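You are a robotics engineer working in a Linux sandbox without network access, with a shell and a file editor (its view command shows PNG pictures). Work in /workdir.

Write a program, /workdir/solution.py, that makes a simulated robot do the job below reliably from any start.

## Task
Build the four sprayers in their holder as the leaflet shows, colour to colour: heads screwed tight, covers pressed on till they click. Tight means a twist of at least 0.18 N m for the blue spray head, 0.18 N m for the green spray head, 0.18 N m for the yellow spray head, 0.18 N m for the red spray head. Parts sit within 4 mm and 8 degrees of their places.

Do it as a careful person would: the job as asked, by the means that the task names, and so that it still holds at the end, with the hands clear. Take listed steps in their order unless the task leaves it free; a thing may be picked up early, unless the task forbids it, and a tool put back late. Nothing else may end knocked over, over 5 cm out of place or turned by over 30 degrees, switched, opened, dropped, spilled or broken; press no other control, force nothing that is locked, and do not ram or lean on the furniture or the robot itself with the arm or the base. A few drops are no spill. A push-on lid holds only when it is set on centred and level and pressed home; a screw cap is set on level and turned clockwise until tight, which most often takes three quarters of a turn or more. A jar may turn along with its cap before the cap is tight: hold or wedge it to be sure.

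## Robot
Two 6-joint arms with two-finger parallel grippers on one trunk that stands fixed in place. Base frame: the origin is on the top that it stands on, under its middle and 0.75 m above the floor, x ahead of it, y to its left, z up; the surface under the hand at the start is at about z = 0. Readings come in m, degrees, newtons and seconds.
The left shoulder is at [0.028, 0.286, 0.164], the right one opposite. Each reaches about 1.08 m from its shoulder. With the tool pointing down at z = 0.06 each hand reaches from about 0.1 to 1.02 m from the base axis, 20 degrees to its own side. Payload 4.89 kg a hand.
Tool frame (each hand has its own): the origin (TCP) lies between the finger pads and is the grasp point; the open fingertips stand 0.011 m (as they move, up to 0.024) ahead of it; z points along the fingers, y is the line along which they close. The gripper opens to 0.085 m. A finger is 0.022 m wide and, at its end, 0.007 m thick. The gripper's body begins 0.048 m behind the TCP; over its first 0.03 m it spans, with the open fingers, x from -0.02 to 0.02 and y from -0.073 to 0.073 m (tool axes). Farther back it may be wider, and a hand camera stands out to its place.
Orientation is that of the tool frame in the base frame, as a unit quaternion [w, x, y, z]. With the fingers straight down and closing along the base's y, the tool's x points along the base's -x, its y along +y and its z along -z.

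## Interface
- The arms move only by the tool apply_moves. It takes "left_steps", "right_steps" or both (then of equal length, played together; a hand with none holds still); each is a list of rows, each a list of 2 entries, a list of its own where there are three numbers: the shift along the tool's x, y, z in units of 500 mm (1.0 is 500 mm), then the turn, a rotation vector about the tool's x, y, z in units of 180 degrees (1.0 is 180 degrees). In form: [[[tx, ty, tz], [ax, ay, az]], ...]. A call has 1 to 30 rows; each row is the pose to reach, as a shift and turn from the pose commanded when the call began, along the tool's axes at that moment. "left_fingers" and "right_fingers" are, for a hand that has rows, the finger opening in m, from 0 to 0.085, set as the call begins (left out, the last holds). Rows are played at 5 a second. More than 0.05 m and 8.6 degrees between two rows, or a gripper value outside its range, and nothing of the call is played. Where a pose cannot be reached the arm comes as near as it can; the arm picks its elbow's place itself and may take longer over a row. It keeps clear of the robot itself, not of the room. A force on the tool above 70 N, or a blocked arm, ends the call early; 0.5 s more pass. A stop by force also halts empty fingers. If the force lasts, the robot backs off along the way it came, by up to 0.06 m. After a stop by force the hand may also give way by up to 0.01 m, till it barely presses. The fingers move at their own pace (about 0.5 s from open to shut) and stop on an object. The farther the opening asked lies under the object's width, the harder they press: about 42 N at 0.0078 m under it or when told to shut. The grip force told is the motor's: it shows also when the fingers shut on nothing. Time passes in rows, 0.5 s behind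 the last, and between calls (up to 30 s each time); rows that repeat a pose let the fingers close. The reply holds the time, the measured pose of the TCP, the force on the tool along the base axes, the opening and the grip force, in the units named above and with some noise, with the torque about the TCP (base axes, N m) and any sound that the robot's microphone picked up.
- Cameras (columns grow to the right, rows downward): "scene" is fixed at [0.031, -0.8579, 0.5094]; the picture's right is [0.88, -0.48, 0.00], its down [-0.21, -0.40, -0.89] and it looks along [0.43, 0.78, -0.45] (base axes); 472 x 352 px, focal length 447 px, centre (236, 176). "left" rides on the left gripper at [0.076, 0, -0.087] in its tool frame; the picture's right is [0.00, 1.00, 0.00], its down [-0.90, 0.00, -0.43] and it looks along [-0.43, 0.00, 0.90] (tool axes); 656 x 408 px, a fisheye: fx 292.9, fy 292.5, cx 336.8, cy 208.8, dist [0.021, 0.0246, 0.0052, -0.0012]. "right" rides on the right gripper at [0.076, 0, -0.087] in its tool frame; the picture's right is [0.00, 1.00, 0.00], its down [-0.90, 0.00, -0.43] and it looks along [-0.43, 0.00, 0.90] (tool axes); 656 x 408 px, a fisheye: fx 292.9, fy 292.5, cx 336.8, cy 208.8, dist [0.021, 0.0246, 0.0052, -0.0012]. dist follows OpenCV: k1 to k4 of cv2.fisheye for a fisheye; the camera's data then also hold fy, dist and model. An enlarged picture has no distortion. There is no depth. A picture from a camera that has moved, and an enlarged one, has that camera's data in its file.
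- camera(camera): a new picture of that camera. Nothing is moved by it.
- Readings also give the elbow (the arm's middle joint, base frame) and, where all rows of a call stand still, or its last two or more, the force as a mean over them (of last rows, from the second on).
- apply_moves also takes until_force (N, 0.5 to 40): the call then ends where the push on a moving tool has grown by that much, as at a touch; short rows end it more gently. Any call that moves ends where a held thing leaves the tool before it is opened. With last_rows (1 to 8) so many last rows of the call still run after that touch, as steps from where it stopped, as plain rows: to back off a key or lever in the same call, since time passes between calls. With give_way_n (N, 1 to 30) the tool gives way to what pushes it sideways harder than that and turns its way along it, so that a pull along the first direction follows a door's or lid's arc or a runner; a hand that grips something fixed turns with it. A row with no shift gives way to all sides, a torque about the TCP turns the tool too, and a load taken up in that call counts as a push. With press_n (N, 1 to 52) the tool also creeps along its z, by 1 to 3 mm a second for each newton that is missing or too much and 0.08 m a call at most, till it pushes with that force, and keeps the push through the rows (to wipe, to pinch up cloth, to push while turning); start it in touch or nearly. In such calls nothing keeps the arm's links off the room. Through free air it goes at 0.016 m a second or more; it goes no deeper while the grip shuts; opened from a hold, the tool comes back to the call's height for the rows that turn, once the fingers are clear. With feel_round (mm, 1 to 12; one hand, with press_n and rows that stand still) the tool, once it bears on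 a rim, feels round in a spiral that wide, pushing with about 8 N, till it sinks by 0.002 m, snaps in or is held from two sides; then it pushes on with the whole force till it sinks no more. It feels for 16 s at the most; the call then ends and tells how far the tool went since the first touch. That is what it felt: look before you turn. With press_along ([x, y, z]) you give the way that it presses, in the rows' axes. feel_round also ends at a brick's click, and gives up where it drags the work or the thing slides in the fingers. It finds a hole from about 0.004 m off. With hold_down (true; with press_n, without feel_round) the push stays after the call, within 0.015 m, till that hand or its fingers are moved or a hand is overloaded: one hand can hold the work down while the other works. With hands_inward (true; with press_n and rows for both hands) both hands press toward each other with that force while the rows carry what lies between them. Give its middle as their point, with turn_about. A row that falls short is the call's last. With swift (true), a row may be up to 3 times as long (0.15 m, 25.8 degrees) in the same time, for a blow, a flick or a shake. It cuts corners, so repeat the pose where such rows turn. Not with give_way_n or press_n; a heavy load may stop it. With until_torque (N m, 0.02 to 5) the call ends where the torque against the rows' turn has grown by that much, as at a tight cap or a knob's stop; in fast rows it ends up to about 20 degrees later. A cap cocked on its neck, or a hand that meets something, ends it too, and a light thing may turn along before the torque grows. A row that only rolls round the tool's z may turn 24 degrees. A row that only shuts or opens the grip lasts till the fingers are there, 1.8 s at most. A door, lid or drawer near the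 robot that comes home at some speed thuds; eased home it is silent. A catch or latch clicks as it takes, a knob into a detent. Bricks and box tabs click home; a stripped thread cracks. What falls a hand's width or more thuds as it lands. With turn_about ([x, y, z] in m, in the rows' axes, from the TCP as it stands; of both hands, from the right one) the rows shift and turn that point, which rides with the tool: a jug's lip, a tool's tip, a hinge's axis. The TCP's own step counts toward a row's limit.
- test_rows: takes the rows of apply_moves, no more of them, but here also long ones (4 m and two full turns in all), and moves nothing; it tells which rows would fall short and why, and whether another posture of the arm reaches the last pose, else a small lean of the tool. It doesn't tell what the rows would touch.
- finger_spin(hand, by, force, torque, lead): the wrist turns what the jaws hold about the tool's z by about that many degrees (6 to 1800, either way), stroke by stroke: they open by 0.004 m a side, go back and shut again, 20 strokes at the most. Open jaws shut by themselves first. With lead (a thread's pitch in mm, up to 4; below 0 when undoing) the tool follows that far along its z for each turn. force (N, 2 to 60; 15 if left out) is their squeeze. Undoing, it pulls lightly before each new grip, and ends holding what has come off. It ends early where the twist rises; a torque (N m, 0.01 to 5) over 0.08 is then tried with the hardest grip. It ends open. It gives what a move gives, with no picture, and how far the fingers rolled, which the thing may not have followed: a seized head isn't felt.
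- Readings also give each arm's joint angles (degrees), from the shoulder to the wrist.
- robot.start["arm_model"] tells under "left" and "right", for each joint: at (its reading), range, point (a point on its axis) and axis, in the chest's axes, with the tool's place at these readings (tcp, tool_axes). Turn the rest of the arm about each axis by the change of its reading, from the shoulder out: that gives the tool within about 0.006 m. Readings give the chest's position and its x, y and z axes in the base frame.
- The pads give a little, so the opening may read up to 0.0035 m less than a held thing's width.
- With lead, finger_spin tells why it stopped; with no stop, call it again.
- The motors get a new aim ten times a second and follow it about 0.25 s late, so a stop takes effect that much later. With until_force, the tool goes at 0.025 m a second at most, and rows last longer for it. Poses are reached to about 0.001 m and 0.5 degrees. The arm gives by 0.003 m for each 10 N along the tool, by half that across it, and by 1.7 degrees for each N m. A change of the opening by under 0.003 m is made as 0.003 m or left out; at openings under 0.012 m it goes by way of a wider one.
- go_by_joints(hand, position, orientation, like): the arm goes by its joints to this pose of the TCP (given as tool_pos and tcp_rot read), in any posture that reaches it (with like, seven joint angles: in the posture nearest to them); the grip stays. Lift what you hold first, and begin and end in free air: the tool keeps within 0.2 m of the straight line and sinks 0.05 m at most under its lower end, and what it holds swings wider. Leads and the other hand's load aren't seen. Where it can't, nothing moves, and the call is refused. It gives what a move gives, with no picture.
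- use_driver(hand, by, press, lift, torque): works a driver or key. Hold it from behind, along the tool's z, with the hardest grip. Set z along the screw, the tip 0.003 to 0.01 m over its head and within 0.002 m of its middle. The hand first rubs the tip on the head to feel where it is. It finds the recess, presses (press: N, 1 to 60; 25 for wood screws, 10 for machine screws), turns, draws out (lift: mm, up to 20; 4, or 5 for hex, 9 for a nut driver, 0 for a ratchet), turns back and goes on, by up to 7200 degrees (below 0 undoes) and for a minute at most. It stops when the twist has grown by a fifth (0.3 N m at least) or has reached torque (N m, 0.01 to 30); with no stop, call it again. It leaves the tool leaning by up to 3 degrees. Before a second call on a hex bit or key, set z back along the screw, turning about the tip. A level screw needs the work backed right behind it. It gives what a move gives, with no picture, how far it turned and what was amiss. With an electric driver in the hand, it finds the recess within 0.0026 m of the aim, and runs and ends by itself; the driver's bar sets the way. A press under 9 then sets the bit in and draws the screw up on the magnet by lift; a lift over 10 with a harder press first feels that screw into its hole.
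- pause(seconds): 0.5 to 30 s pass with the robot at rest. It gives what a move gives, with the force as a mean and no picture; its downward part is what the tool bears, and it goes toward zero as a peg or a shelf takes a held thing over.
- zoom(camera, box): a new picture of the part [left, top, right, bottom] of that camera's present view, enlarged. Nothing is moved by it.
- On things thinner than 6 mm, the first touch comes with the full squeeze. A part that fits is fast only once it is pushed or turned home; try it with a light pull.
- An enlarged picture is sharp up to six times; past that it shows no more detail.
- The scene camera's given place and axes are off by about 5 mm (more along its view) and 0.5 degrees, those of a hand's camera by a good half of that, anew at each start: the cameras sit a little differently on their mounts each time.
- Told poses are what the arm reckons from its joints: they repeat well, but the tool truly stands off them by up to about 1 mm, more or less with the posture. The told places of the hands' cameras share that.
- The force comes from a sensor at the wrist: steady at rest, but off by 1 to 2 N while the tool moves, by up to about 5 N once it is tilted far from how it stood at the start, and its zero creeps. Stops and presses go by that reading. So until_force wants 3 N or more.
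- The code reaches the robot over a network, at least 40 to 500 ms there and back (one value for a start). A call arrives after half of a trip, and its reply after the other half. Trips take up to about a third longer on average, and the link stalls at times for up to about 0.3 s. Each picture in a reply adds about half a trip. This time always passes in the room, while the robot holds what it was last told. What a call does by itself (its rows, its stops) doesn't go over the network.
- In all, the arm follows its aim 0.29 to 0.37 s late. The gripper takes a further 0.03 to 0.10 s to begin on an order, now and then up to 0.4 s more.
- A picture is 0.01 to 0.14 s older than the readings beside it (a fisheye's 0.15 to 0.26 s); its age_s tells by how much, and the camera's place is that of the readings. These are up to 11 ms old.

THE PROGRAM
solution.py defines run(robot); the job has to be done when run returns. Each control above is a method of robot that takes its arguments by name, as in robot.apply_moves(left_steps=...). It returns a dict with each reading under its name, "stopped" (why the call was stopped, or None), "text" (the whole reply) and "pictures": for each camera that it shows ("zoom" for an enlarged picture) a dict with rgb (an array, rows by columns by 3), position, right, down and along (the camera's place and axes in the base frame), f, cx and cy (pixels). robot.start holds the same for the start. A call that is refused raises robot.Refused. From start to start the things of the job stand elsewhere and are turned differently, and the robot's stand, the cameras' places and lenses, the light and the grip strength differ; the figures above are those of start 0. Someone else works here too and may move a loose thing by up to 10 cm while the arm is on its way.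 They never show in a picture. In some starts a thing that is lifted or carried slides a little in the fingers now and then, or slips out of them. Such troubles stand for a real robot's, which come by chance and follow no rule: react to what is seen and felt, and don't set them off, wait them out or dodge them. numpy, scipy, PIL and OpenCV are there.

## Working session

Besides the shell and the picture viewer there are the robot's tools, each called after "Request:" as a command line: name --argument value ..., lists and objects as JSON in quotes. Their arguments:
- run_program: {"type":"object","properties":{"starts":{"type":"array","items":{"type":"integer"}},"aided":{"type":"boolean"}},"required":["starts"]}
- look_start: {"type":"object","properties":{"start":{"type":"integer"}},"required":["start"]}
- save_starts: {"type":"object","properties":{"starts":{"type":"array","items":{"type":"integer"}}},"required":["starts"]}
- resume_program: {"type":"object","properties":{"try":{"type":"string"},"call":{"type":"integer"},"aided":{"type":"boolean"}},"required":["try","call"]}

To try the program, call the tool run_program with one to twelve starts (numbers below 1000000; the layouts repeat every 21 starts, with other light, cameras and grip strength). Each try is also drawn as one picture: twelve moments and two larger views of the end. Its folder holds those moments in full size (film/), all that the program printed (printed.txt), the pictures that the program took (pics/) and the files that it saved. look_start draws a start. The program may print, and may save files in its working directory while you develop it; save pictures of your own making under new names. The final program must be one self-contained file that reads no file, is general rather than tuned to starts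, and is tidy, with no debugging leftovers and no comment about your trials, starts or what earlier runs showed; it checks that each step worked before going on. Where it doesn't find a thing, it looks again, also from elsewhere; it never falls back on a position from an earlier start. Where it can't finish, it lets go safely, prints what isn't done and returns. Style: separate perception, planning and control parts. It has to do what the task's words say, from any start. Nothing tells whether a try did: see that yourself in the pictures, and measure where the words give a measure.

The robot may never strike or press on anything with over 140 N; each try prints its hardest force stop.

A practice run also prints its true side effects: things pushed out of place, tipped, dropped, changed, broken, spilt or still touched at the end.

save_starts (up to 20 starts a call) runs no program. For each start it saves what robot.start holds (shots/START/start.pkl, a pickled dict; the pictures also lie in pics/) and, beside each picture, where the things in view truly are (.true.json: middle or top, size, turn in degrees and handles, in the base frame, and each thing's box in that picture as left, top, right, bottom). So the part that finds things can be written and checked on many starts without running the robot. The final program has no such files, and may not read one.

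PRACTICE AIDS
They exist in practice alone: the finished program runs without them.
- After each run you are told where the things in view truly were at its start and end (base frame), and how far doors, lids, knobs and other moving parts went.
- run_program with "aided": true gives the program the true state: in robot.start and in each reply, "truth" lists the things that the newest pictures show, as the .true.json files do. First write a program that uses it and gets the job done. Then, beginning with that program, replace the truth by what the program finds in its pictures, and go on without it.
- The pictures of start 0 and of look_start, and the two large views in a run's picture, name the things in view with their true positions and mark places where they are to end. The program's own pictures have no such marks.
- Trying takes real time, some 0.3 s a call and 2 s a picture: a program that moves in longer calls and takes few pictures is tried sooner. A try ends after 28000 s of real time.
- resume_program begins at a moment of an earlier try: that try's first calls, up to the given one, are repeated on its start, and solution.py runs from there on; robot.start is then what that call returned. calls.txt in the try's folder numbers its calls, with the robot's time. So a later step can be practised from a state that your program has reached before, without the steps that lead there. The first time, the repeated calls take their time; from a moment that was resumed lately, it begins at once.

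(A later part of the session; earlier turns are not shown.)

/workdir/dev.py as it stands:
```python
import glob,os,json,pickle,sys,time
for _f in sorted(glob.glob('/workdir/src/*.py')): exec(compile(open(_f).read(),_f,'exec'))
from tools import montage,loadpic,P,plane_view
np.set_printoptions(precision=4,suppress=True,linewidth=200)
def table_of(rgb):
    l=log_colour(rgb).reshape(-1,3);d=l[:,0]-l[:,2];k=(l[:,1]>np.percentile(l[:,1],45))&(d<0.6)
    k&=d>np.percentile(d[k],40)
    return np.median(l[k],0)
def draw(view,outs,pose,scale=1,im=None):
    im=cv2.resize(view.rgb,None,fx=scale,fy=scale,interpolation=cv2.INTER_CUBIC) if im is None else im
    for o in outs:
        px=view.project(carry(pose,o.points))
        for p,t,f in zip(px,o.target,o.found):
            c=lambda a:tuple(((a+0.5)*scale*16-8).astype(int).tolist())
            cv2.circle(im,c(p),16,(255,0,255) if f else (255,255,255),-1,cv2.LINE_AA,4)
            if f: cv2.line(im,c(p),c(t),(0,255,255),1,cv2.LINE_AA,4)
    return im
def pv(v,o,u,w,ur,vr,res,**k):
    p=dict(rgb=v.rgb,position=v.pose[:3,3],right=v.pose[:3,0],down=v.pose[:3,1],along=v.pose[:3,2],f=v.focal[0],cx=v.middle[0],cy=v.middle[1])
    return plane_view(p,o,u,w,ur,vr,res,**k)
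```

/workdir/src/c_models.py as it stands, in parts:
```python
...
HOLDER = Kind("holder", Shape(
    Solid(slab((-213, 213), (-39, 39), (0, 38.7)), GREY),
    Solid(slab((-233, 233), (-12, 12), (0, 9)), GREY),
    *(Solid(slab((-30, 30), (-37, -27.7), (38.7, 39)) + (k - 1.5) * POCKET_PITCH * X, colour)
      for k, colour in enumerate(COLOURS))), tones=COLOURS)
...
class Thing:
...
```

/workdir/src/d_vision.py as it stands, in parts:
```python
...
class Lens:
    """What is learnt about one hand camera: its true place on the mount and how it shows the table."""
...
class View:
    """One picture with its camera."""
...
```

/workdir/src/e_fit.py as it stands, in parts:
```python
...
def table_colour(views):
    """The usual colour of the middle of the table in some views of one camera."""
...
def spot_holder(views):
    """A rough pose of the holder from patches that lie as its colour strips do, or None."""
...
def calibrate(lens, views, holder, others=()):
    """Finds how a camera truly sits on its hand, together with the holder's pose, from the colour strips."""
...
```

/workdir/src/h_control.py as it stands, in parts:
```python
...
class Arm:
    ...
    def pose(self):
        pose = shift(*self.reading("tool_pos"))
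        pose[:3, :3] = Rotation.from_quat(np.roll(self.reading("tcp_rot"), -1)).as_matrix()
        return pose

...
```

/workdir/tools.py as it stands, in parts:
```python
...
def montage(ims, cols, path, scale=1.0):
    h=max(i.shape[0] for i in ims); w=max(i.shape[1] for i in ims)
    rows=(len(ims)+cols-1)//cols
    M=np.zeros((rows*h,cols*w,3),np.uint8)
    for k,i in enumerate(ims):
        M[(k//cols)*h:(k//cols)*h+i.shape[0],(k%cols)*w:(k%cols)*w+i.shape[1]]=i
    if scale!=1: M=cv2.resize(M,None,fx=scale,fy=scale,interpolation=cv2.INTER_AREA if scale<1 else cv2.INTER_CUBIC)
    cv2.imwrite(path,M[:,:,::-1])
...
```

```bash
cd /workdir; ls runs/019*
```

```text
calls.txt
film
film.png
pics
printed.txt
shots.pkl
solution.py
```

```bash
cd /workdir; cat > t.py <<'E'
from dev import *
shots=pickle.load(open('runs/019_start9/shots.pkl','rb'))
ims=[]
for side,pic,sp in shots:
    v=View(pic,Lens(),sp);im=v.rgb.copy();im[~v.open]=im[~v.open]//2+np.array([100,0,100],np.uint8);ims.append(im);print(round(pic['f']),round(pic['cx']),round(pic['cy']),np.round(pic['along'],2),end=' | ')
montage(ims,5,'tmp/a.png',0.58)
E
python t.py
```

```text
394 642 536 [ 0.    0.43 -0.9 ] | 396 16 536 [ 0.    0.43 -0.9 ] | 394 642 536 [ 0.43  0.01 -0.9 ] | 396 16 536 [ 0.43  0.01 -0.9 ] | 394 642 536 [-0.   -0.56 -0.83] | 396 16 536 [-0.   -0.56 -0.83] | 394 642 536 [-0.55 -0.26 -0.79] | 396 16 536 [-0.55 -0.26 -0.79] | 427 406 518 [ 0.   -0.43 -0.9 ] | 427 251 518 [ 0.    0.43 -0.9 ] | 394 642 536 [ 0.   -0.43 -0.9 ] | 396 16 536 [ 0.   -0.43 -0.9 ] | 394 642 536 [ 0.43 -0.   -0.9 ] | 396 16 536 [ 0.43 -0.   -0.9 ] | 394 642 536 [ 0.    0.55 -0.84] | 396 16 536 [ 0.    0.55 -0.84] | 394 642 536 [-0.55  0.26 -0.79] | 396 16 536 [-0.55  0.26 -0.79] | 427 258 521 [-0.    0.43 -0.9 ] | 426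 409 519 [ 0.   -0.44 -0.9 ] | 
```

View /workdir/tmp/a.png

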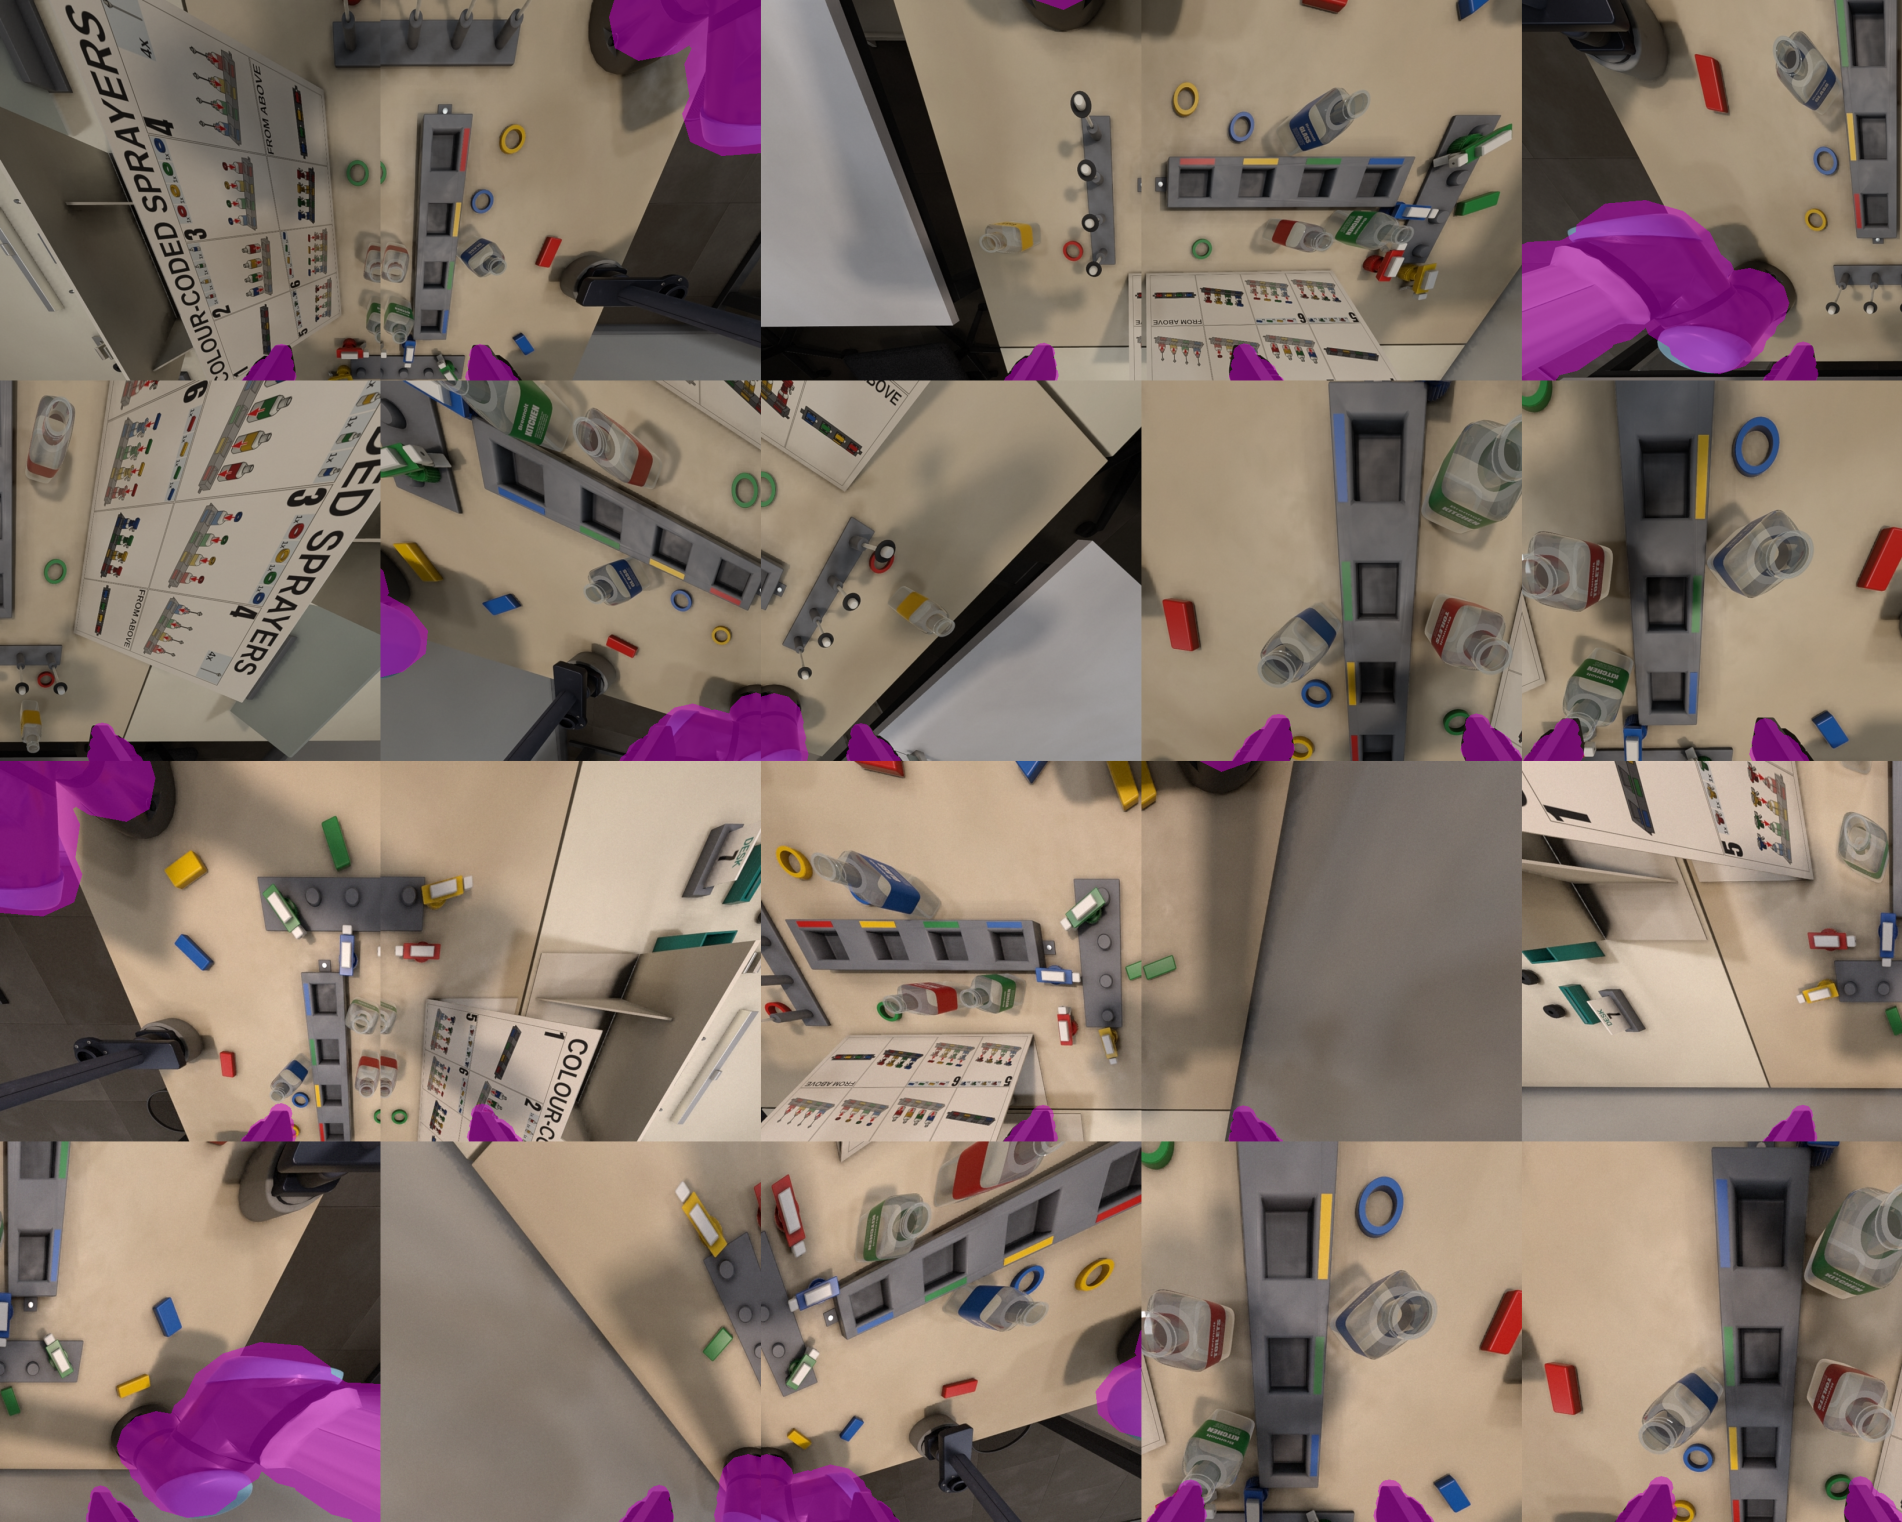

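Request:
run_program --starts '[0,1,2,3,4,7,8,13,14,19]'

```text
start 0: the program ran to its end; ended at 82 s after 38 calls; force stops 0; side effects: none; picture: runs/020_start0/film.png
truly, at the start (base frame, m): blue label bottle middle [0.416, -0.16, 0.073], turned 168.0 degrees; blue neck ring middle [0.162, -0.133, 0.006], turned -53.0 degrees; dip tube middle [0.267, -0.38, 0.083], turned -90.0 degrees; green label bottle middle [0.431, 0.121, 0.073], turned 152.0 degrees; green neck ring middle [0.426, -0.293, 0.006], turned -85.0 degrees; dip tube middle [0.336, -0.38, 0.083], turned -90.0 degrees; yellow label bottle middle [0.281, -0.469, 0.073], turned 93.0 degrees; yellow neck ring middle [0.259, -0.099, 0.006], turned 171.0 degrees; dip tube middle [0.403, -0.38, 0.083], turned -90.0 degrees; red label bottle middle [0.419, -0.006, 0.073], turned 142.0 degrees; red neck ring middle [0.272, -0.209, 0.006], turned -50.0 degrees; dip tube middle [0.472, -0.381, 0.083], turned -90.0 degrees; blue spray head middle [0.358, 0.218, 0.037], turned 124.0 degrees; blue pump cover middle [0.637, 0.198, 0.008], turned 100.0 degrees; green pump cover middle [0.217, 0.287, 0.008], turned 97.0 degrees; yellow spray head middle [0.482, 0.314, 0.031], turned -84.0 degrees
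truly, at the end (base frame, m): blue label bottle middle [0.416, -0.16, 0.073], turned 168.0 degrees; blue neck ring middle [0.162, -0.133, 0.006], turned -53.0 degrees; dip tube middle [0.267, -0.38, 0.083], turned -90.0 degrees; green label bottle middle [0.431, 0.121, 0.073], turned 152.0 degrees; green neck ring middle [0.426, -0.293, 0.006], turned -85.0 degrees; dip tube middle [0.336, -0.38, 0.083], turned -90.0 degrees; yellow label bottle middle [0.281, -0.469, 0.073], turned 93.0 degrees; yellow neck ring middle [0.259, -0.099, 0.006], turned 171.0 degrees; dip tube middle [0.403, -0.38, 0.083], turned -90.0 degrees; red label bottle middle [0.419, -0.006, 0.073], turned 142.0 degrees; red neck ring middle [0.272, -0.209, 0.006], turned -50.0 degrees; dip tube middle [0.472, -0.381, 0.083], turned -90.0 degrees; blue spray head middle [0.358, 0.218, 0.037], turned 124.0 degrees; blue pump cover middle [0.637, 0.198, 0.008], turned 100.0 degrees; green spray head middle [0.135, 0.116, 0.029], turned -92.0 degrees; green pump cover middle [0.217, 0.287, 0.008], turned 97.0 degrees
[0.99, 345.37, -69.26, -89.97, 1.1, -2.19, 5.77, -0.09, 0.05, -0.01]
[0.99, 345.36, -69.0, -90.02, 0.6, -1.52, 5.34, -0.04, 0.08, 0.05]
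[0.98, 345.03, -68.4, -89.97, 0.99, -1.2, 8.17, -0.14, -0.07, 0.08]
[0.99, 345.23, -69.3, -89.93, 0.85, -0.33, 7.44, -0.07, -0.02, 0.03]

start 1: the program ran to its end; ended at 68 s after 38 calls; force stops 0; side effects: none; picture: runs/020_start1/film.png
truly, at the start (base frame, m): blue label bottle middle [0.257, -0.196, 0.073], turned 106.0 degrees; blue neck ring middle [0.138, -0.304, 0.006], turned -88.0 degrees; dip tube middle [0.267, -0.38, 0.083], turned -90.0 degrees; green label bottle middle [0.543, 0.186, 0.073], turned 7.0 degrees; green neck ring middle [0.139, -0.207, 0.006], turned 33.0 degrees; dip tube middle [0.336, -0.38, 0.083], turned -90.0 degrees; yellow label bottle middle [0.578, -0.348, 0.073], turned -163.0 degrees; yellow neck ring middle [0.193, -0.116, 0.006], turned -68.0 degrees; dip tube middle [0.403, -0.38, 0.083], turned -90.0 degrees; red label bottle middle [0.422, 0.126, 0.073], turned -9.0 degrees; red neck ring middle [0.333, -0.48, 0.006], turned 133.0 degrees; dip tube middle [0.472, -0.381, 0.083], turned -90.0 degrees; blue spray head middle [0.262, 0.154, 0.029], turned 130.0 degrees; blue pump cover middle [0.271, 0.054, 0.008], turned -15.0 degrees; green spray head middle [0.324, 0.357, 0.029], turned 2.0 degrees; green pump cover middle [0.107, -0.079, 0.008], turned 30.0 degrees
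truly, at the end (base frame, m): blue label bottle middle [0.257, -0.196, 0.073], turned 106.0 degrees; blue neck ring middle [0.138, -0.304, 0.006], turned -88.0 degrees; dip tube middle [0.267, -0.38, 0.083], turned -90.0 degrees; green label bottle middle [0.543, 0.186, 0.073], turned 7.0 degrees; green neck ring middle [0.139, -0.207, 0.006], turned 33.0 degrees; dip tube middle [0.336, -0.38, 0.083], turned -90.0 degrees; yellow label bottle middle [0.578, -0.348, 0.073], turned -163.0 degrees; yellow neck ring middle [0.193, -0.116, 0.006], turned -68.0 degrees; dip tube middle [0.403, -0.38, 0.083], turned -90.0 degrees; red label bottle middle [0.422, 0.126, 0.073], turned -9.0 degrees; red neck ring middle [0.333, -0.48, 0.006], turned 133.0 degrees; dip tube middle [0.472, -0.381, 0.083], turned -90.0 degrees; blue spray head middle [0.262, 0.154, 0.029], turned 130.0 degrees; blue pump cover middle [0.271, 0.054, 0.008], turned -15.0 degrees; green spray head middle [0.324, 0.357, 0.029], turned 2.0 degrees; green pump cover middle [0.107, -0.079, 0.008], turned 30.0 degrees
[1.0, 344.38, -69.81, -89.94, -0.74, -1.61, 4.52, 0.13, 0.03, -0.25]
[1.0, 344.11, -69.49, -89.9, -1.46, -1.32, 4.41, 0.15, 0.13, -0.26]
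[0.99, 344.91, -68.58, -89.95, 0.18, -1.34, 3.02, 0.02, -0.16, 0.14]
[1.0, 345.32, -69.22, -89.89, -0.31, 0.43, 3.2, 0.23, -0.08, 0.08]

start 2: the program ran to its end; ended at 63 s after 38 calls; force stops 0; side effects: none; picture: runs/020_start2/film.png
truly, at the start (base frame, m): blue label bottle middle [0.467, 0.067, 0.073], turned -110.0 degrees; blue neck ring middle [0.427, -0.137, 0.006], turned -144.0 degrees; dip tube middle [0.267, -0.38, 0.083], turned -90.0 degrees; green label bottle middle [0.27, -0.041, 0.073], turned 69.0 degrees; green neck ring middle [0.277, -0.312, 0.006], turned 29.0 degrees; dip tube middle [0.336, -0.38, 0.083], turned -90.0 degrees; yellow label bottle middle [0.314, -0.443, 0.073], turned -56.0 degrees; yellow neck ring middle [0.066, -0.223, 0.006], turned -32.0 degrees; dip tube middle [0.403, -0.38, 0.083], turned -90.0 degrees; red label bottle middle [0.428, -0.042, 0.073], turned 63.0 degrees; red neck ring middle [0.441, -0.264, 0.006], turned 162.0 degrees; dip tube middle [0.472, -0.381, 0.083], turned -90.0 degrees; blue spray head middle [0.375, 0.363, 0.029], turned 149.0 degrees; blue pump cover middle [0.188, 0.124, 0.008], turned -169.0 degrees; green spray head middle [0.222, 0.254, 0.029], turned -80.0 degrees; green pump cover middle [0.075, 0.153, 0.008], turned -46.0 degrees
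truly, at the end (base frame, m): blue label bottle middle [0.467, 0.067, 0.073], turned -110.0 degrees; blue neck ring middle [0.427, -0.137, 0.006], turned -144.0 degrees; dip tube middle [0.267, -0.38, 0.083], turned -90.0 degrees; green label bottle middle [0.27, -0.041, 0.073], turned 69.0 degrees; green neck ring middle [0.277, -0.312, 0.006], turned 29.0 degrees; dip tube middle [0.336, -0.38, 0.083], turned -90.0 degrees; yellow label bottle middle [0.314, -0.443, 0.073], turned -56.0 degrees; yellow neck ring middle [0.066, -0.223, 0.006], turned -32.0 degrees; dip tube middle [0.403, -0.38, 0.083], turned -90.0 degrees; red label bottle middle [0.428, -0.042, 0.073], turned 63.0 degrees; red neck ring middle [0.441, -0.264, 0.006], turned 162.0 degrees; dip tube middle [0.472, -0.381, 0.083], turned -90.0 degrees; blue spray head middle [0.375, 0.363, 0.029], turned 149.0 degrees; blue pump cover middle [0.188, 0.124, 0.008], turned -169.0 degrees; green spray head middle [0.222, 0.254, 0.029], turned -80.0 degrees; green pump cover middle [0.075, 0.153, 0.008], turned -46.0 degrees
[1.0, 344.84, -70.74, -90.06, 0.62, -2.38, 1.79, -0.15, -0.18, 0.2]
[1.0, 344.56, -70.25, -90.03, 0.08, -1.09, 1.59, -0.02, -0.11, 0.2]
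[1.0, 346.1, -68.93, -89.81, -1.64, 1.31, 1.67, -0.16, -0.0, -0.16]
[1.0, 345.53, -69.38, -89.91, -2.02, 1.4, 0.99, -0.18, -0.0, -0.06]

start 3: the program ran to its end; ended at 61 s after 37 calls; force stops 0; side effects: none; picture: runs/020_start3/film.png
truly, at the start (base frame, m): blue label bottle middle [0.381, -0.113, 0.073], turned -48.0 degrees; blue neck ring middle [0.416, -0.21, 0.006], turned -113.0 degrees; dip tube middle [0.217, -0.33, 0.083], turned -90.0 degrees; green label bottle middle [0.37, 0.434, 0.073], turned -71.0 degrees; green neck ring middle [0.51, -0.395, 0.006], turned 166.0 degrees; dip tube middle [0.286, -0.33, 0.083], turned -90.0 degrees; yellow label bottle middle [0.335, -0.273, 0.073], turned -11.0 degrees; yellow neck ring middle [0.224, -0.049, 0.006], turned 18.0 degrees; dip tube middle [0.353, -0.33, 0.083], turned -90.0 degrees; red label bottle middle [0.4, 0.084, 0.073], turned -81.0 degrees; red neck ring middle [0.43, -0.39, 0.006], turned 68.0 degrees; dip tube middle [0.422, -0.331, 0.083], turned -90.0 degrees; blue spray head middle [0.247, 0.287, 0.037], turned -73.0 degrees; blue pump cover middle [0.402, 0.184, 0.008], turned 131.0 degrees; green spray head middle [0.112, 0.283, 0.029], turned -178.0 degrees; green pump cover middle [-0.001, 0.1, 0.008], turned -151.0 degrees
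truly, at the end (base frame, m): blue label bottle middle [0.381, -0.113, 0.073], turned -48.0 degrees; blue neck ring middle [0.416, -0.21, 0.006], turned -113.0 degrees; dip tube middle [0.217, -0.33, 0.083], turned -90.0 degrees; green label bottle middle [0.37, 0.434, 0.073], turned -71.0 degrees; green neck ring middle [0.51, -0.395, 0.006], turned 166.0 degrees; dip tube middle [0.286, -0.33, 0.083], turned -90.0 degrees; yellow label bottle middle [0.335, -0.273, 0.073], turned -11.0 degrees; yellow neck ring middle [0.224, -0.049, 0.006], turned 18.0 degrees; dip tube middle [0.353, -0.33, 0.083], turned -90.0 degrees; red label bottle middle [0.4, 0.084, 0.073], turned -81.0 degrees; red neck ring middle [0.43, -0.39, 0.006], turned 68.0 degrees; dip tube middle [0.422, -0.331, 0.083], turned -90.0 degrees; blue spray head middle [0.247, 0.287, 0.037], turned -73.0 degrees; blue pump cover middle [0.402, 0.184, 0.008], turned 131.0 degrees; green spray head middle [0.112, 0.283, 0.029], turned -178.0 degrees; green pump cover middle [-0.001, 0.1, 0.008], turned -151.0 degrees
[0.99, 294.65, -20.59, -89.92, -0.93, -1.03, 1.94, 0.05, -0.08, 0.02]
[0.99, 294.67, -19.97, -90.03, -1.74, 0.09, 1.62, 0.16, -0.05, 0.12]
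[0.99, 295.62, -17.9, -90.0, -0.87, 0.58, -0.58, -0.11, 0.1, -0.18]
skip
[0.99, 294.95, -18.39, -90.1, -0.55, -0.75, -2.33, -0.34, 0.05, -0.11]

start 4: the program ran to its end; ended at 63 s after 38 calls; force stops 0; side effects: none; picture: runs/020_start4/film.png
truly, at the start (base frame, m): blue label bottle middle [0.446, -0.218, 0.073], turned -88.0 degrees; blue neck ring middle [0.099, 0.035, 0.006], turned 131.0 degrees; dip tube middle [0.267, -0.33, 0.083], turned -90.0 degrees; green label bottle middle [0.46, -0.068, 0.073], turned 92.0 degrees; green neck ring middle [0.165, -0.29, 0.006], turned -61.0 degrees; dip tube middle [0.336, -0.33, 0.083], turned -90.0 degrees; yellow label bottle middle [0.352, -0.429, 0.073], turned 77.0 degrees; yellow neck ring middle [0.162, -0.222, 0.006], turned 91.0 degrees; dip tube middle [0.403, -0.33, 0.083], turned -90.0 degrees; red label bottle middle [0.566, -0.299, 0.073], turned 161.0 degrees; red neck ring middle [0.235, -0.061, 0.006], turned -123.0 degrees; dip tube middle [0.472, -0.331, 0.083], turned -90.0 degrees; blue spray head middle [0.531, 0.401, 0.029], turned 12.0 degrees; blue pump cover middle [0.252, 0.051, 0.008], turned 33.0 degrees; green spray head middle [0.185, 0.282, 0.015], turned 99.0 degrees; green pump cover middle [0.435, 0.052, 0.008], turned 88.0 degrees
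truly, at the end (base frame, m): blue label bottle middle [0.446, -0.218, 0.073], turned -88.0 degrees; blue neck ring middle [0.099, 0.035, 0.006], turned 131.0 degrees; dip tube middle [0.267, -0.33, 0.083], turned -90.0 degrees; green label bottle middle [0.46, -0.068, 0.073], turned 92.0 degrees; green neck ring middle [0.165, -0.29, 0.006], turned -61.0 degrees; dip tube middle [0.336, -0.33, 0.083], turned -90.0 degrees; yellow label bottle middle [0.352, -0.429, 0.073], turned 77.0 degrees; yellow neck ring middle [0.162, -0.222, 0.006], turned 91.0 degrees; dip tube middle [0.403, -0.33, 0.083], turned -90.0 degrees; red label bottle middle [0.566, -0.299, 0.073], turned 161.0 degrees; red neck ring middle [0.235, -0.061, 0.006], turned -123.0 degrees; dip tube middle [0.472, -0.331, 0.083], turned -90.0 degrees; blue spray head middle [0.531, 0.401, 0.029], turned 12.0 degrees; blue pump cover middle [0.252, 0.051, 0.008], turned 33.0 degrees; green spray head middle [0.185, 0.282, 0.015], turned 99.0 degrees; green pump cover middle [0.435, 0.052, 0.008], turned 88.0 degrees
[1.0, 345.54, -19.01, -89.84, 2.22, 0.76, 1.63, 0.09, -0.15, 0.05]
[1.0, 345.29, -18.39, -89.84, 1.24, 1.56, 1.1, 0.15, -0.05, 0.08]
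[0.99, 346.36, -18.44, -89.82, 4.36, 2.55, 5.34, 0.27, -0.01, -0.14]
[1.0, 345.72, -19.02, -89.95, 3.66, 2.44, 4.34, 0.2, 0.02, -0.01]

start 7: the program ran to its end; ended at 69 s after 37 calls; force stops 0; side effects: none; picture: runs/020_start7/film.png
truly, at the start (base frame, m): blue label bottle middle [0.359, 0.114, 0.073], turned -91.0 degrees; blue neck ring middle [0.052, -0.264, 0.006], turned 10.0 degrees; dip tube middle [0.217, -0.33, 0.083], turned -90.0 degrees; green label bottle middle [0.413, 0.236, 0.073], turned 92.0 degrees; green neck ring middle [0.153, -0.141, 0.006], turned 96.0 degrees; dip tube middle [0.286, -0.33, 0.083], turned -90.0 degrees; yellow label bottle middle [0.136, -0.033, 0.073], turned -35.0 degrees; yellow neck ring middle [0.229, -0.168, 0.006], turned 52.0 degrees; dip tube middle [0.353, -0.33, 0.083], turned -90.0 degrees; red label bottle middle [0.39, -0.036, 0.073], turned 91.0 degrees; red neck ring middle [0.365, -0.213, 0.006], turned 118.0 degrees; dip tube middle [0.422, -0.331, 0.083], turned -90.0 degrees; blue spray head middle [0.327, 0.304, 0.037], turned 85.0 degrees; blue pump cover middle [0.341, 0.214, 0.008], turned 161.0 degrees; green spray head middle [0.212, 0.258, 0.036], turned 98.0 degrees; green pump cover middle [0.097, 0.126, 0.008], turned -157.0 degrees
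truly, at the end (base frame, m): blue label bottle middle [0.359, 0.114, 0.073], turned -91.0 degrees; blue neck ring middle [0.052, -0.264, 0.006], turned 10.0 degrees; dip tube middle [0.217, -0.33, 0.083], turned -90.0 degrees; green label bottle middle [0.413, 0.236, 0.073], turned 92.0 degrees; green neck ring middle [0.153, -0.141, 0.006], turned 96.0 degrees; dip tube middle [0.286, -0.33, 0.083], turned -90.0 degrees; yellow label bottle middle [0.136, -0.033, 0.073], turned -35.0 degrees; yellow neck ring middle [0.229, -0.168, 0.006], turned 52.0 degrees; dip tube middle [0.353, -0.33, 0.083], turned -90.0 degrees; red label bottle middle [0.39, -0.036, 0.073], turned 91.0 degrees; red neck ring middle [0.365, -0.213, 0.006], turned 118.0 degrees; dip tube middle [0.422, -0.331, 0.083], turned -90.0 degrees; blue spray head middle [0.327, 0.304, 0.037], turned 85.0 degrees; blue pump cover middle [0.341, 0.214, 0.008], turned 161.0 degrees; green spray head middle [0.212, 0.258, 0.036], turned 98.0 degrees; green pump cover middle [0.097, 0.126, 0.008], turned -157.0 degrees
[1.0, 296.7, -20.84, -90.02, 4.28, -1.72, 1.03, -0.11, 0.06, 0.3]
[1.0, 295.93, -20.33, -89.9, 3.85, -1.25, 0.17, -0.11, 0.15, 0.22]
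[0.99, 295.64, -19.91, -89.91, -0.29, 3.32, 4.17, 0.03, -0.11, 0.28]
skip
[0.99, 295.76, -20.15, -89.9, -0.62, 2.87, 3.81, -0.03, -0.06, 0.28]

start 8: the program ran to its end; ended at 60 s after 38 calls; force stops 0; side effects: none; picture: runs/020_start8/film.png
truly, at the start (base frame, m): blue label bottle middle [0.422, -0.094, 0.073], turned -40.0 degrees; blue neck ring middle [0.248, -0.396, 0.006], turned 122.0 degrees; dip tube middle [0.267, -0.33, 0.083], turned -90.0 degrees; green label bottle middle [0.401, 0.384, 0.073], turned 131.0 degrees; green neck ring middle [0.062, -0.225, 0.006], turned -25.0 degrees; dip tube middle [0.337, -0.331, 0.083], turned -91.0 degrees; yellow label bottle middle [0.433, -0.191, 0.073], turned 171.0 degrees; yellow neck ring middle [0.152, -0.119, 0.006], turned -87.0 degrees; dip tube middle [0.403, -0.33, 0.083], turned -90.0 degrees; red label bottle middle [0.454, 0.091, 0.073], turned -157.0 degrees; red neck ring middle [0.18, -0.181, 0.006], turned -93.0 degrees; dip tube middle [0.472, -0.331, 0.083], turned -90.0 degrees; blue spray head middle [0.564, 0.289, 0.029], turned -109.0 degrees; blue pump cover middle [0.232, 0.136, 0.008], turned -117.0 degrees; green spray head middle [0.183, 0.334, 0.015], turned 74.0 degrees; green pump cover middle [0.249, -0.056, 0.008], turned 171.0 degrees
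truly, at the end (base frame, m): blue label bottle middle [0.422, -0.094, 0.073], turned -40.0 degrees; blue neck ring middle [0.248, -0.396, 0.006], turned 122.0 degrees; dip tube middle [0.267, -0.33, 0.083], turned -90.0 degrees; green label bottle middle [0.401, 0.384, 0.073], turned 131.0 degrees; green neck ring middle [0.062, -0.225, 0.006], turned -25.0 degrees; dip tube middle [0.337, -0.331, 0.083], turned -91.0 degrees; yellow label bottle middle [0.433, -0.191, 0.073], turned 171.0 degrees; yellow neck ring middle [0.152, -0.119, 0.006], turned -87.0 degrees; dip tube middle [0.403, -0.33, 0.083], turned -90.0 degrees; red label bottle middle [0.454, 0.091, 0.073], turned -157.0 degrees; red neck ring middle [0.18, -0.181, 0.006], turned -93.0 degrees; dip tube middle [0.472, -0.331, 0.083], turned -90.0 degrees; blue spray head middle [0.564, 0.289, 0.029], turned -109.0 degrees; blue pump cover middle [0.232, 0.136, 0.008], turned -117.0 degrees; green spray head middle [0.183, 0.334, 0.015], turned 74.0 degrees; green pump cover middle [0.249, -0.056, 0.008], turned 171.0 degrees
[1.0, 345.86, -21.26, -89.98, 1.51, 0.12, 1.87, -0.36, -0.1, 0.06]
[1.0, 345.81, -20.78, -90.02, 0.31, 0.77, 1.79, -0.29, 0.0, 0.13]
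[0.99, 345.76, -20.52, -89.88, -1.7, 0.0, 2.35, -0.27, 0.18, -0.28]
[1.0, 345.21, -20.86, -89.99, -1.31, 0.77, 2.4, -0.19, 0.1, -0.21]

start 13: the program ran to its end; ended at 63 s after 38 calls; force stops 0; side effects: none; picture: runs/020_start13/film.png
truly, at the start (base frame, m): blue label bottle middle [0.405, 0.077, 0.073], turned 17.0 degrees; blue neck ring middle [0.224, 0.013, 0.006], turned -167.0 degrees; dip tube middle [0.217, -0.23, 0.083], turned -90.0 degrees; green label bottle middle [0.275, 0.507, 0.073], turned -178.0 degrees; green neck ring middle [0.048, -0.192, 0.006], turned -70.0 degrees; dip tube middle [0.286, -0.23, 0.083], turned -90.0 degrees; yellow label bottle middle [0.163, -0.096, 0.073], turned 175.0 degrees; yellow neck ring middle [0.101, 0.115, 0.006], turned 67.0 degrees; dip tube middle [0.353, -0.23, 0.083], turned -90.0 degrees; red label bottle middle [0.381, 0.254, 0.073], turned 1.0 degrees; red neck ring middle [0.325, -0.326, 0.006], turned -25.0 degrees; dip tube middle [0.422, -0.23, 0.083], turned -90.0 degrees; blue spray head middle [0.514, 0.366, 0.029], turned -107.0 degrees; blue pump cover middle [0.231, 0.343, 0.008], turned 17.0 degrees; green spray head middle [0.406, 0.172, 0.029], turned -153.0 degrees; green pump cover middle [0.059, 0.228, 0.008], turned -80.0 degrees
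truly, at the end (base frame, m): blue label bottle middle [0.405, 0.077, 0.073], turned 17.0 degrees; blue neck ring middle [0.224, 0.013, 0.006], turned -167.0 degrees; dip tube middle [0.217, -0.23, 0.083], turned -90.0 degrees; green label bottle middle [0.275, 0.507, 0.073], turned -178.0 degrees; green neck ring middle [0.048, -0.192, 0.006], turned -70.0 degrees; dip tube middle [0.286, -0.23, 0.083], turned -90.0 degrees; yellow label bottle middle [0.163, -0.096, 0.073], turned 175.0 degrees; yellow neck ring middle [0.101, 0.115, 0.006], turned 67.0 degrees; dip tube middle [0.353, -0.23, 0.083], turned -90.0 degrees; red label bottle middle [0.381, 0.254, 0.073], turned 1.0 degrees; red neck ring middle [0.325, -0.326, 0.006], turned -25.0 degrees; dip tube middle [0.422, -0.23, 0.083], turned -90.0 degrees; blue spray head middle [0.514, 0.366, 0.029], turned -107.0 degrees; blue pump cover middle [0.231, 0.343, 0.008], turned 17.0 degrees; green spray head middle [0.406, 0.172, 0.029], turned -153.0 degrees; green pump cover middle [0.059, 0.228, 0.008], turned -80.0 degrees
[0.98, 296.18, 80.17, -90.04, -1.4, -0.42, -7.87, 0.1, -0.02, 0.14]
[0.99, 294.94, 80.82, -89.92, -2.08, -0.49, -9.23, 0.01, 0.1, 0.03]
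[0.98, 295.11, 81.26, -89.93, 0.62, 1.85, -0.88, 0.06, -0.06, 0.13]
[0.98, 294.56, 80.99, -90.04, 1.1, 2.0, -1.72, 0.03, -0.14, 0.19]

start 14: the program ran to its end; ended at 64 s after 38 calls; force stops 0; side effects: none; picture: runs/020_start14/film.png
truly, at the start (base frame, m): blue label bottle middle [0.612, -0.38, 0.073], turned -161.0 degrees; blue neck ring middle [0.23, -0.037, 0.006], turned 3.0 degrees; dip tube middle [0.267, -0.38, 0.083], turned -90.0 degrees; green label bottle middle [0.556, 0.29, 0.073], turned -87.0 degrees; green neck ring middle [0.292, -0.47, 0.006], turned -153.0 degrees; dip tube middle [0.336, -0.38, 0.083], turned -90.0 degrees; yellow label bottle middle [0.417, -0.166, 0.073], turned -50.0 degrees; yellow neck ring middle [0.164, -0.377, 0.006], turned 162.0 degrees; dip tube middle [0.403, -0.38, 0.083], turned -90.0 degrees; red label bottle middle [0.444, -0.026, 0.073], turned -104.0 degrees; red neck ring middle [0.278, -0.215, 0.006], turned 66.0 degrees; dip tube middle [0.472, -0.381, 0.083], turned -90.0 degrees; blue spray head middle [0.172, 0.275, 0.029], turned 174.0 degrees; blue pump cover middle [0.238, 0.111, 0.008], turned -123.0 degrees; green spray head middle [0.433, 0.377, 0.029], turned -74.0 degrees; green pump cover middle [0.155, 0.048, 0.008], turned 87.0 degrees
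truly, at the end (base frame, m): blue label bottle middle [0.612, -0.38, 0.073], turned -161.0 degrees; blue neck ring middle [0.23, -0.037, 0.006], turned 3.0 degrees; dip tube middle [0.267, -0.38, 0.083], turned -90.0 degrees; green label bottle middle [0.556, 0.29, 0.073], turned -87.0 degrees; green neck ring middle [0.292, -0.47, 0.006], turned -153.0 degrees; dip tube middle [0.336, -0.38, 0.083], turned -90.0 degrees; yellow label bottle middle [0.417, -0.166, 0.073], turned -50.0 degrees; yellow neck ring middle [0.164, -0.377, 0.006], turned 162.0 degrees; dip tube middle [0.403, -0.38, 0.083], turned -90.0 degrees; red label bottle middle [0.444, -0.026, 0.073], turned -104.0 degrees; red neck ring middle [0.278, -0.215, 0.006], turned 66.0 degrees; dip tube middle [0.472, -0.381, 0.083], turned -90.0 degrees; blue spray head middle [0.172, 0.275, 0.029], turned 174.0 degrees; blue pump cover middle [0.238, 0.111, 0.008], turned -123.0 degrees; green spray head middle [0.433, 0.377, 0.029], turned -74.0 degrees; green pump cover middle [0.155, 0.048, 0.008], turned 87.0 degrees
[0.98, 345.02, -69.73, -89.84, -1.33, -0.34, -3.75, 0.02, -0.0, -0.09]
[0.99, 344.98, -69.15, -89.88, -0.83, -0.19, -4.75, -0.01, -0.07, -0.09]
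[0.99, 345.61, -68.96, -89.9, 2.93, 1.8, 3.37, -0.11, 0.3, -0.05]
[0.99, 345.42, -69.39, -89.93, 2.46, 2.32, 2.8, -0.08, 0.34, -0.01]

start 19: the program ran to its end; ended at 63 s after 38 calls; force stops 0; side effects: none; picture: runs/020_start19/film.png
truly, at the start (base frame, m): blue label bottle middle [0.415, 0.03, 0.073], turned 116.0 degrees; blue neck ring middle [0.414, -0.087, 0.006], turned 120.0 degrees; dip tube middle [0.267, -0.18, 0.083], turned -90.0 degrees; green label bottle middle [0.433, 0.262, 0.073], turned -98.0 degrees; green neck ring middle [0.179, 0.16, 0.006], turned -57.0 degrees; dip tube middle [0.336, -0.18, 0.083], turned -90.0 degrees; yellow label bottle middle [0.548, -0.201, 0.073], turned 8.0 degrees; yellow neck ring middle [0.268, 0.098, 0.006], turned 17.0 degrees; dip tube middle [0.403, -0.18, 0.083], turned -90.0 degrees; red label bottle middle [0.418, 0.18, 0.073], turned -31.0 degrees; red neck ring middle [0.319, -0.304, 0.006], turned 111.0 degrees; dip tube middle [0.472, -0.181, 0.083], turned -90.0 degrees; blue spray head middle [0.337, 0.517, 0.031], turned -120.0 degrees; blue pump cover middle [0.168, 0.564, 0.008], turned 151.0 degrees; green spray head middle [0.232, 0.339, 0.029], turned -85.0 degrees; green pump cover middle [0.22, -0.028, 0.008], turned 59.0 degrees
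truly, at the end (base frame, m): blue label bottle middle [0.415, 0.03, 0.073], turned 116.0 degrees; blue neck ring middle [0.414, -0.087, 0.006], turned 120.0 degrees; dip tube middle [0.267, -0.18, 0.083], turned -90.0 degrees; green label bottle middle [0.433, 0.262, 0.073], turned -98.0 degrees; green neck ring middle [0.179, 0.16, 0.006], turned -57.0 degrees; dip tube middle [0.336, -0.18, 0.083], turned -90.0 degrees; yellow label bottle middle [0.548, -0.201, 0.073], turned 8.0 degrees; yellow neck ring middle [0.268, 0.098, 0.006], turned 17.0 degrees; dip tube middle [0.403, -0.18, 0.083], turned -90.0 degrees; red label bottle middle [0.418, 0.18, 0.073], turned -31.0 degrees; red neck ring middle [0.319, -0.304, 0.006], turned 111.0 degrees; dip tube middle [0.472, -0.181, 0.083], turned -90.0 degrees; blue spray head middle [0.337, 0.517, 0.031], turned -120.0 degrees; blue pump cover middle [0.168, 0.564, 0.008], turned 151.0 degrees; green spray head middle [0.232, 0.339, 0.029], turned -85.0 degrees; green pump cover middle [0.22, -0.028, 0.008], turned 59.0 degrees
[1.0, 345.7, 128.95, -89.9, 1.83, 1.51, 0.47, 0.31, -0.09, -0.05]
[1.0, 345.64, 130.1, -89.96, 1.33, 2.1, -0.66, 0.32, -0.07, -0.01]
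[0.99, 345.58, 130.04, -89.89, 0.39, 0.91, 3.48, -0.03, -0.11, 0.01]
[1.0, 345.67, 129.96, -89.84, -0.35, 0.67, 2.77, -0.09, -0.0, 0.01]
```

```bash
cd /workdir; cat >> dev.py <<'E'
def survey(i):
    f=glob.glob(f'/workdir/runs/0[12][09]_start{i}/shots.pkl')[0];shots=pickle.load(open(f,'rb'))
    lens={s:Lens() for s in('left','right')};views={s:[View(p,lens[s],sp) for k,p,sp in shots if k==s] for s in lens};hs=[]
    for s in('right','left'):
        lens[s].table=table_colour(views[s]);h=Thing(HOLDER,pose=spot_holder(views[s]));calibrate(lens[s],views[s],h);hs.append(h)
    return views['right']+views['left'],hs[0]
def truth(i):
    pts={}
    for f in glob.glob(f'/workdir/shots/{i}/pics/*.true.json'):
        for t in json.load(open(f))['things']: pts[(t['name'],tuple(np.round(t['centre'],2)))]=t
    return list(pts.values())
SETS=[0,1,2,3,4,7,8,9,13,14,19]
E
cat > t.py <<'E'
from dev import *
ims=[];ims2=[]
for i in (0,3,13,19):
    views,h=survey(i);o=h.pose[:3,3]+[0.173,0,0];up=np.array([0.5,0,0.866])
    ims.append(pv(views[0 if i<10 else 11],o,-Y,up,(-0.23,0.23),(-0.02,0.33),0.001,grid=0.05,lab=0.05))
    v=views[13];ims2.append(pv(v,h.pose[:3,3],-Y,X,(-0.76,-0.3),(-0.05,0.3),0.001,grid=0.05,lab=0.05))
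montage(ims+ims2,4,'tmp/a.png')
E
python t.py
```

```text
(no output)
```

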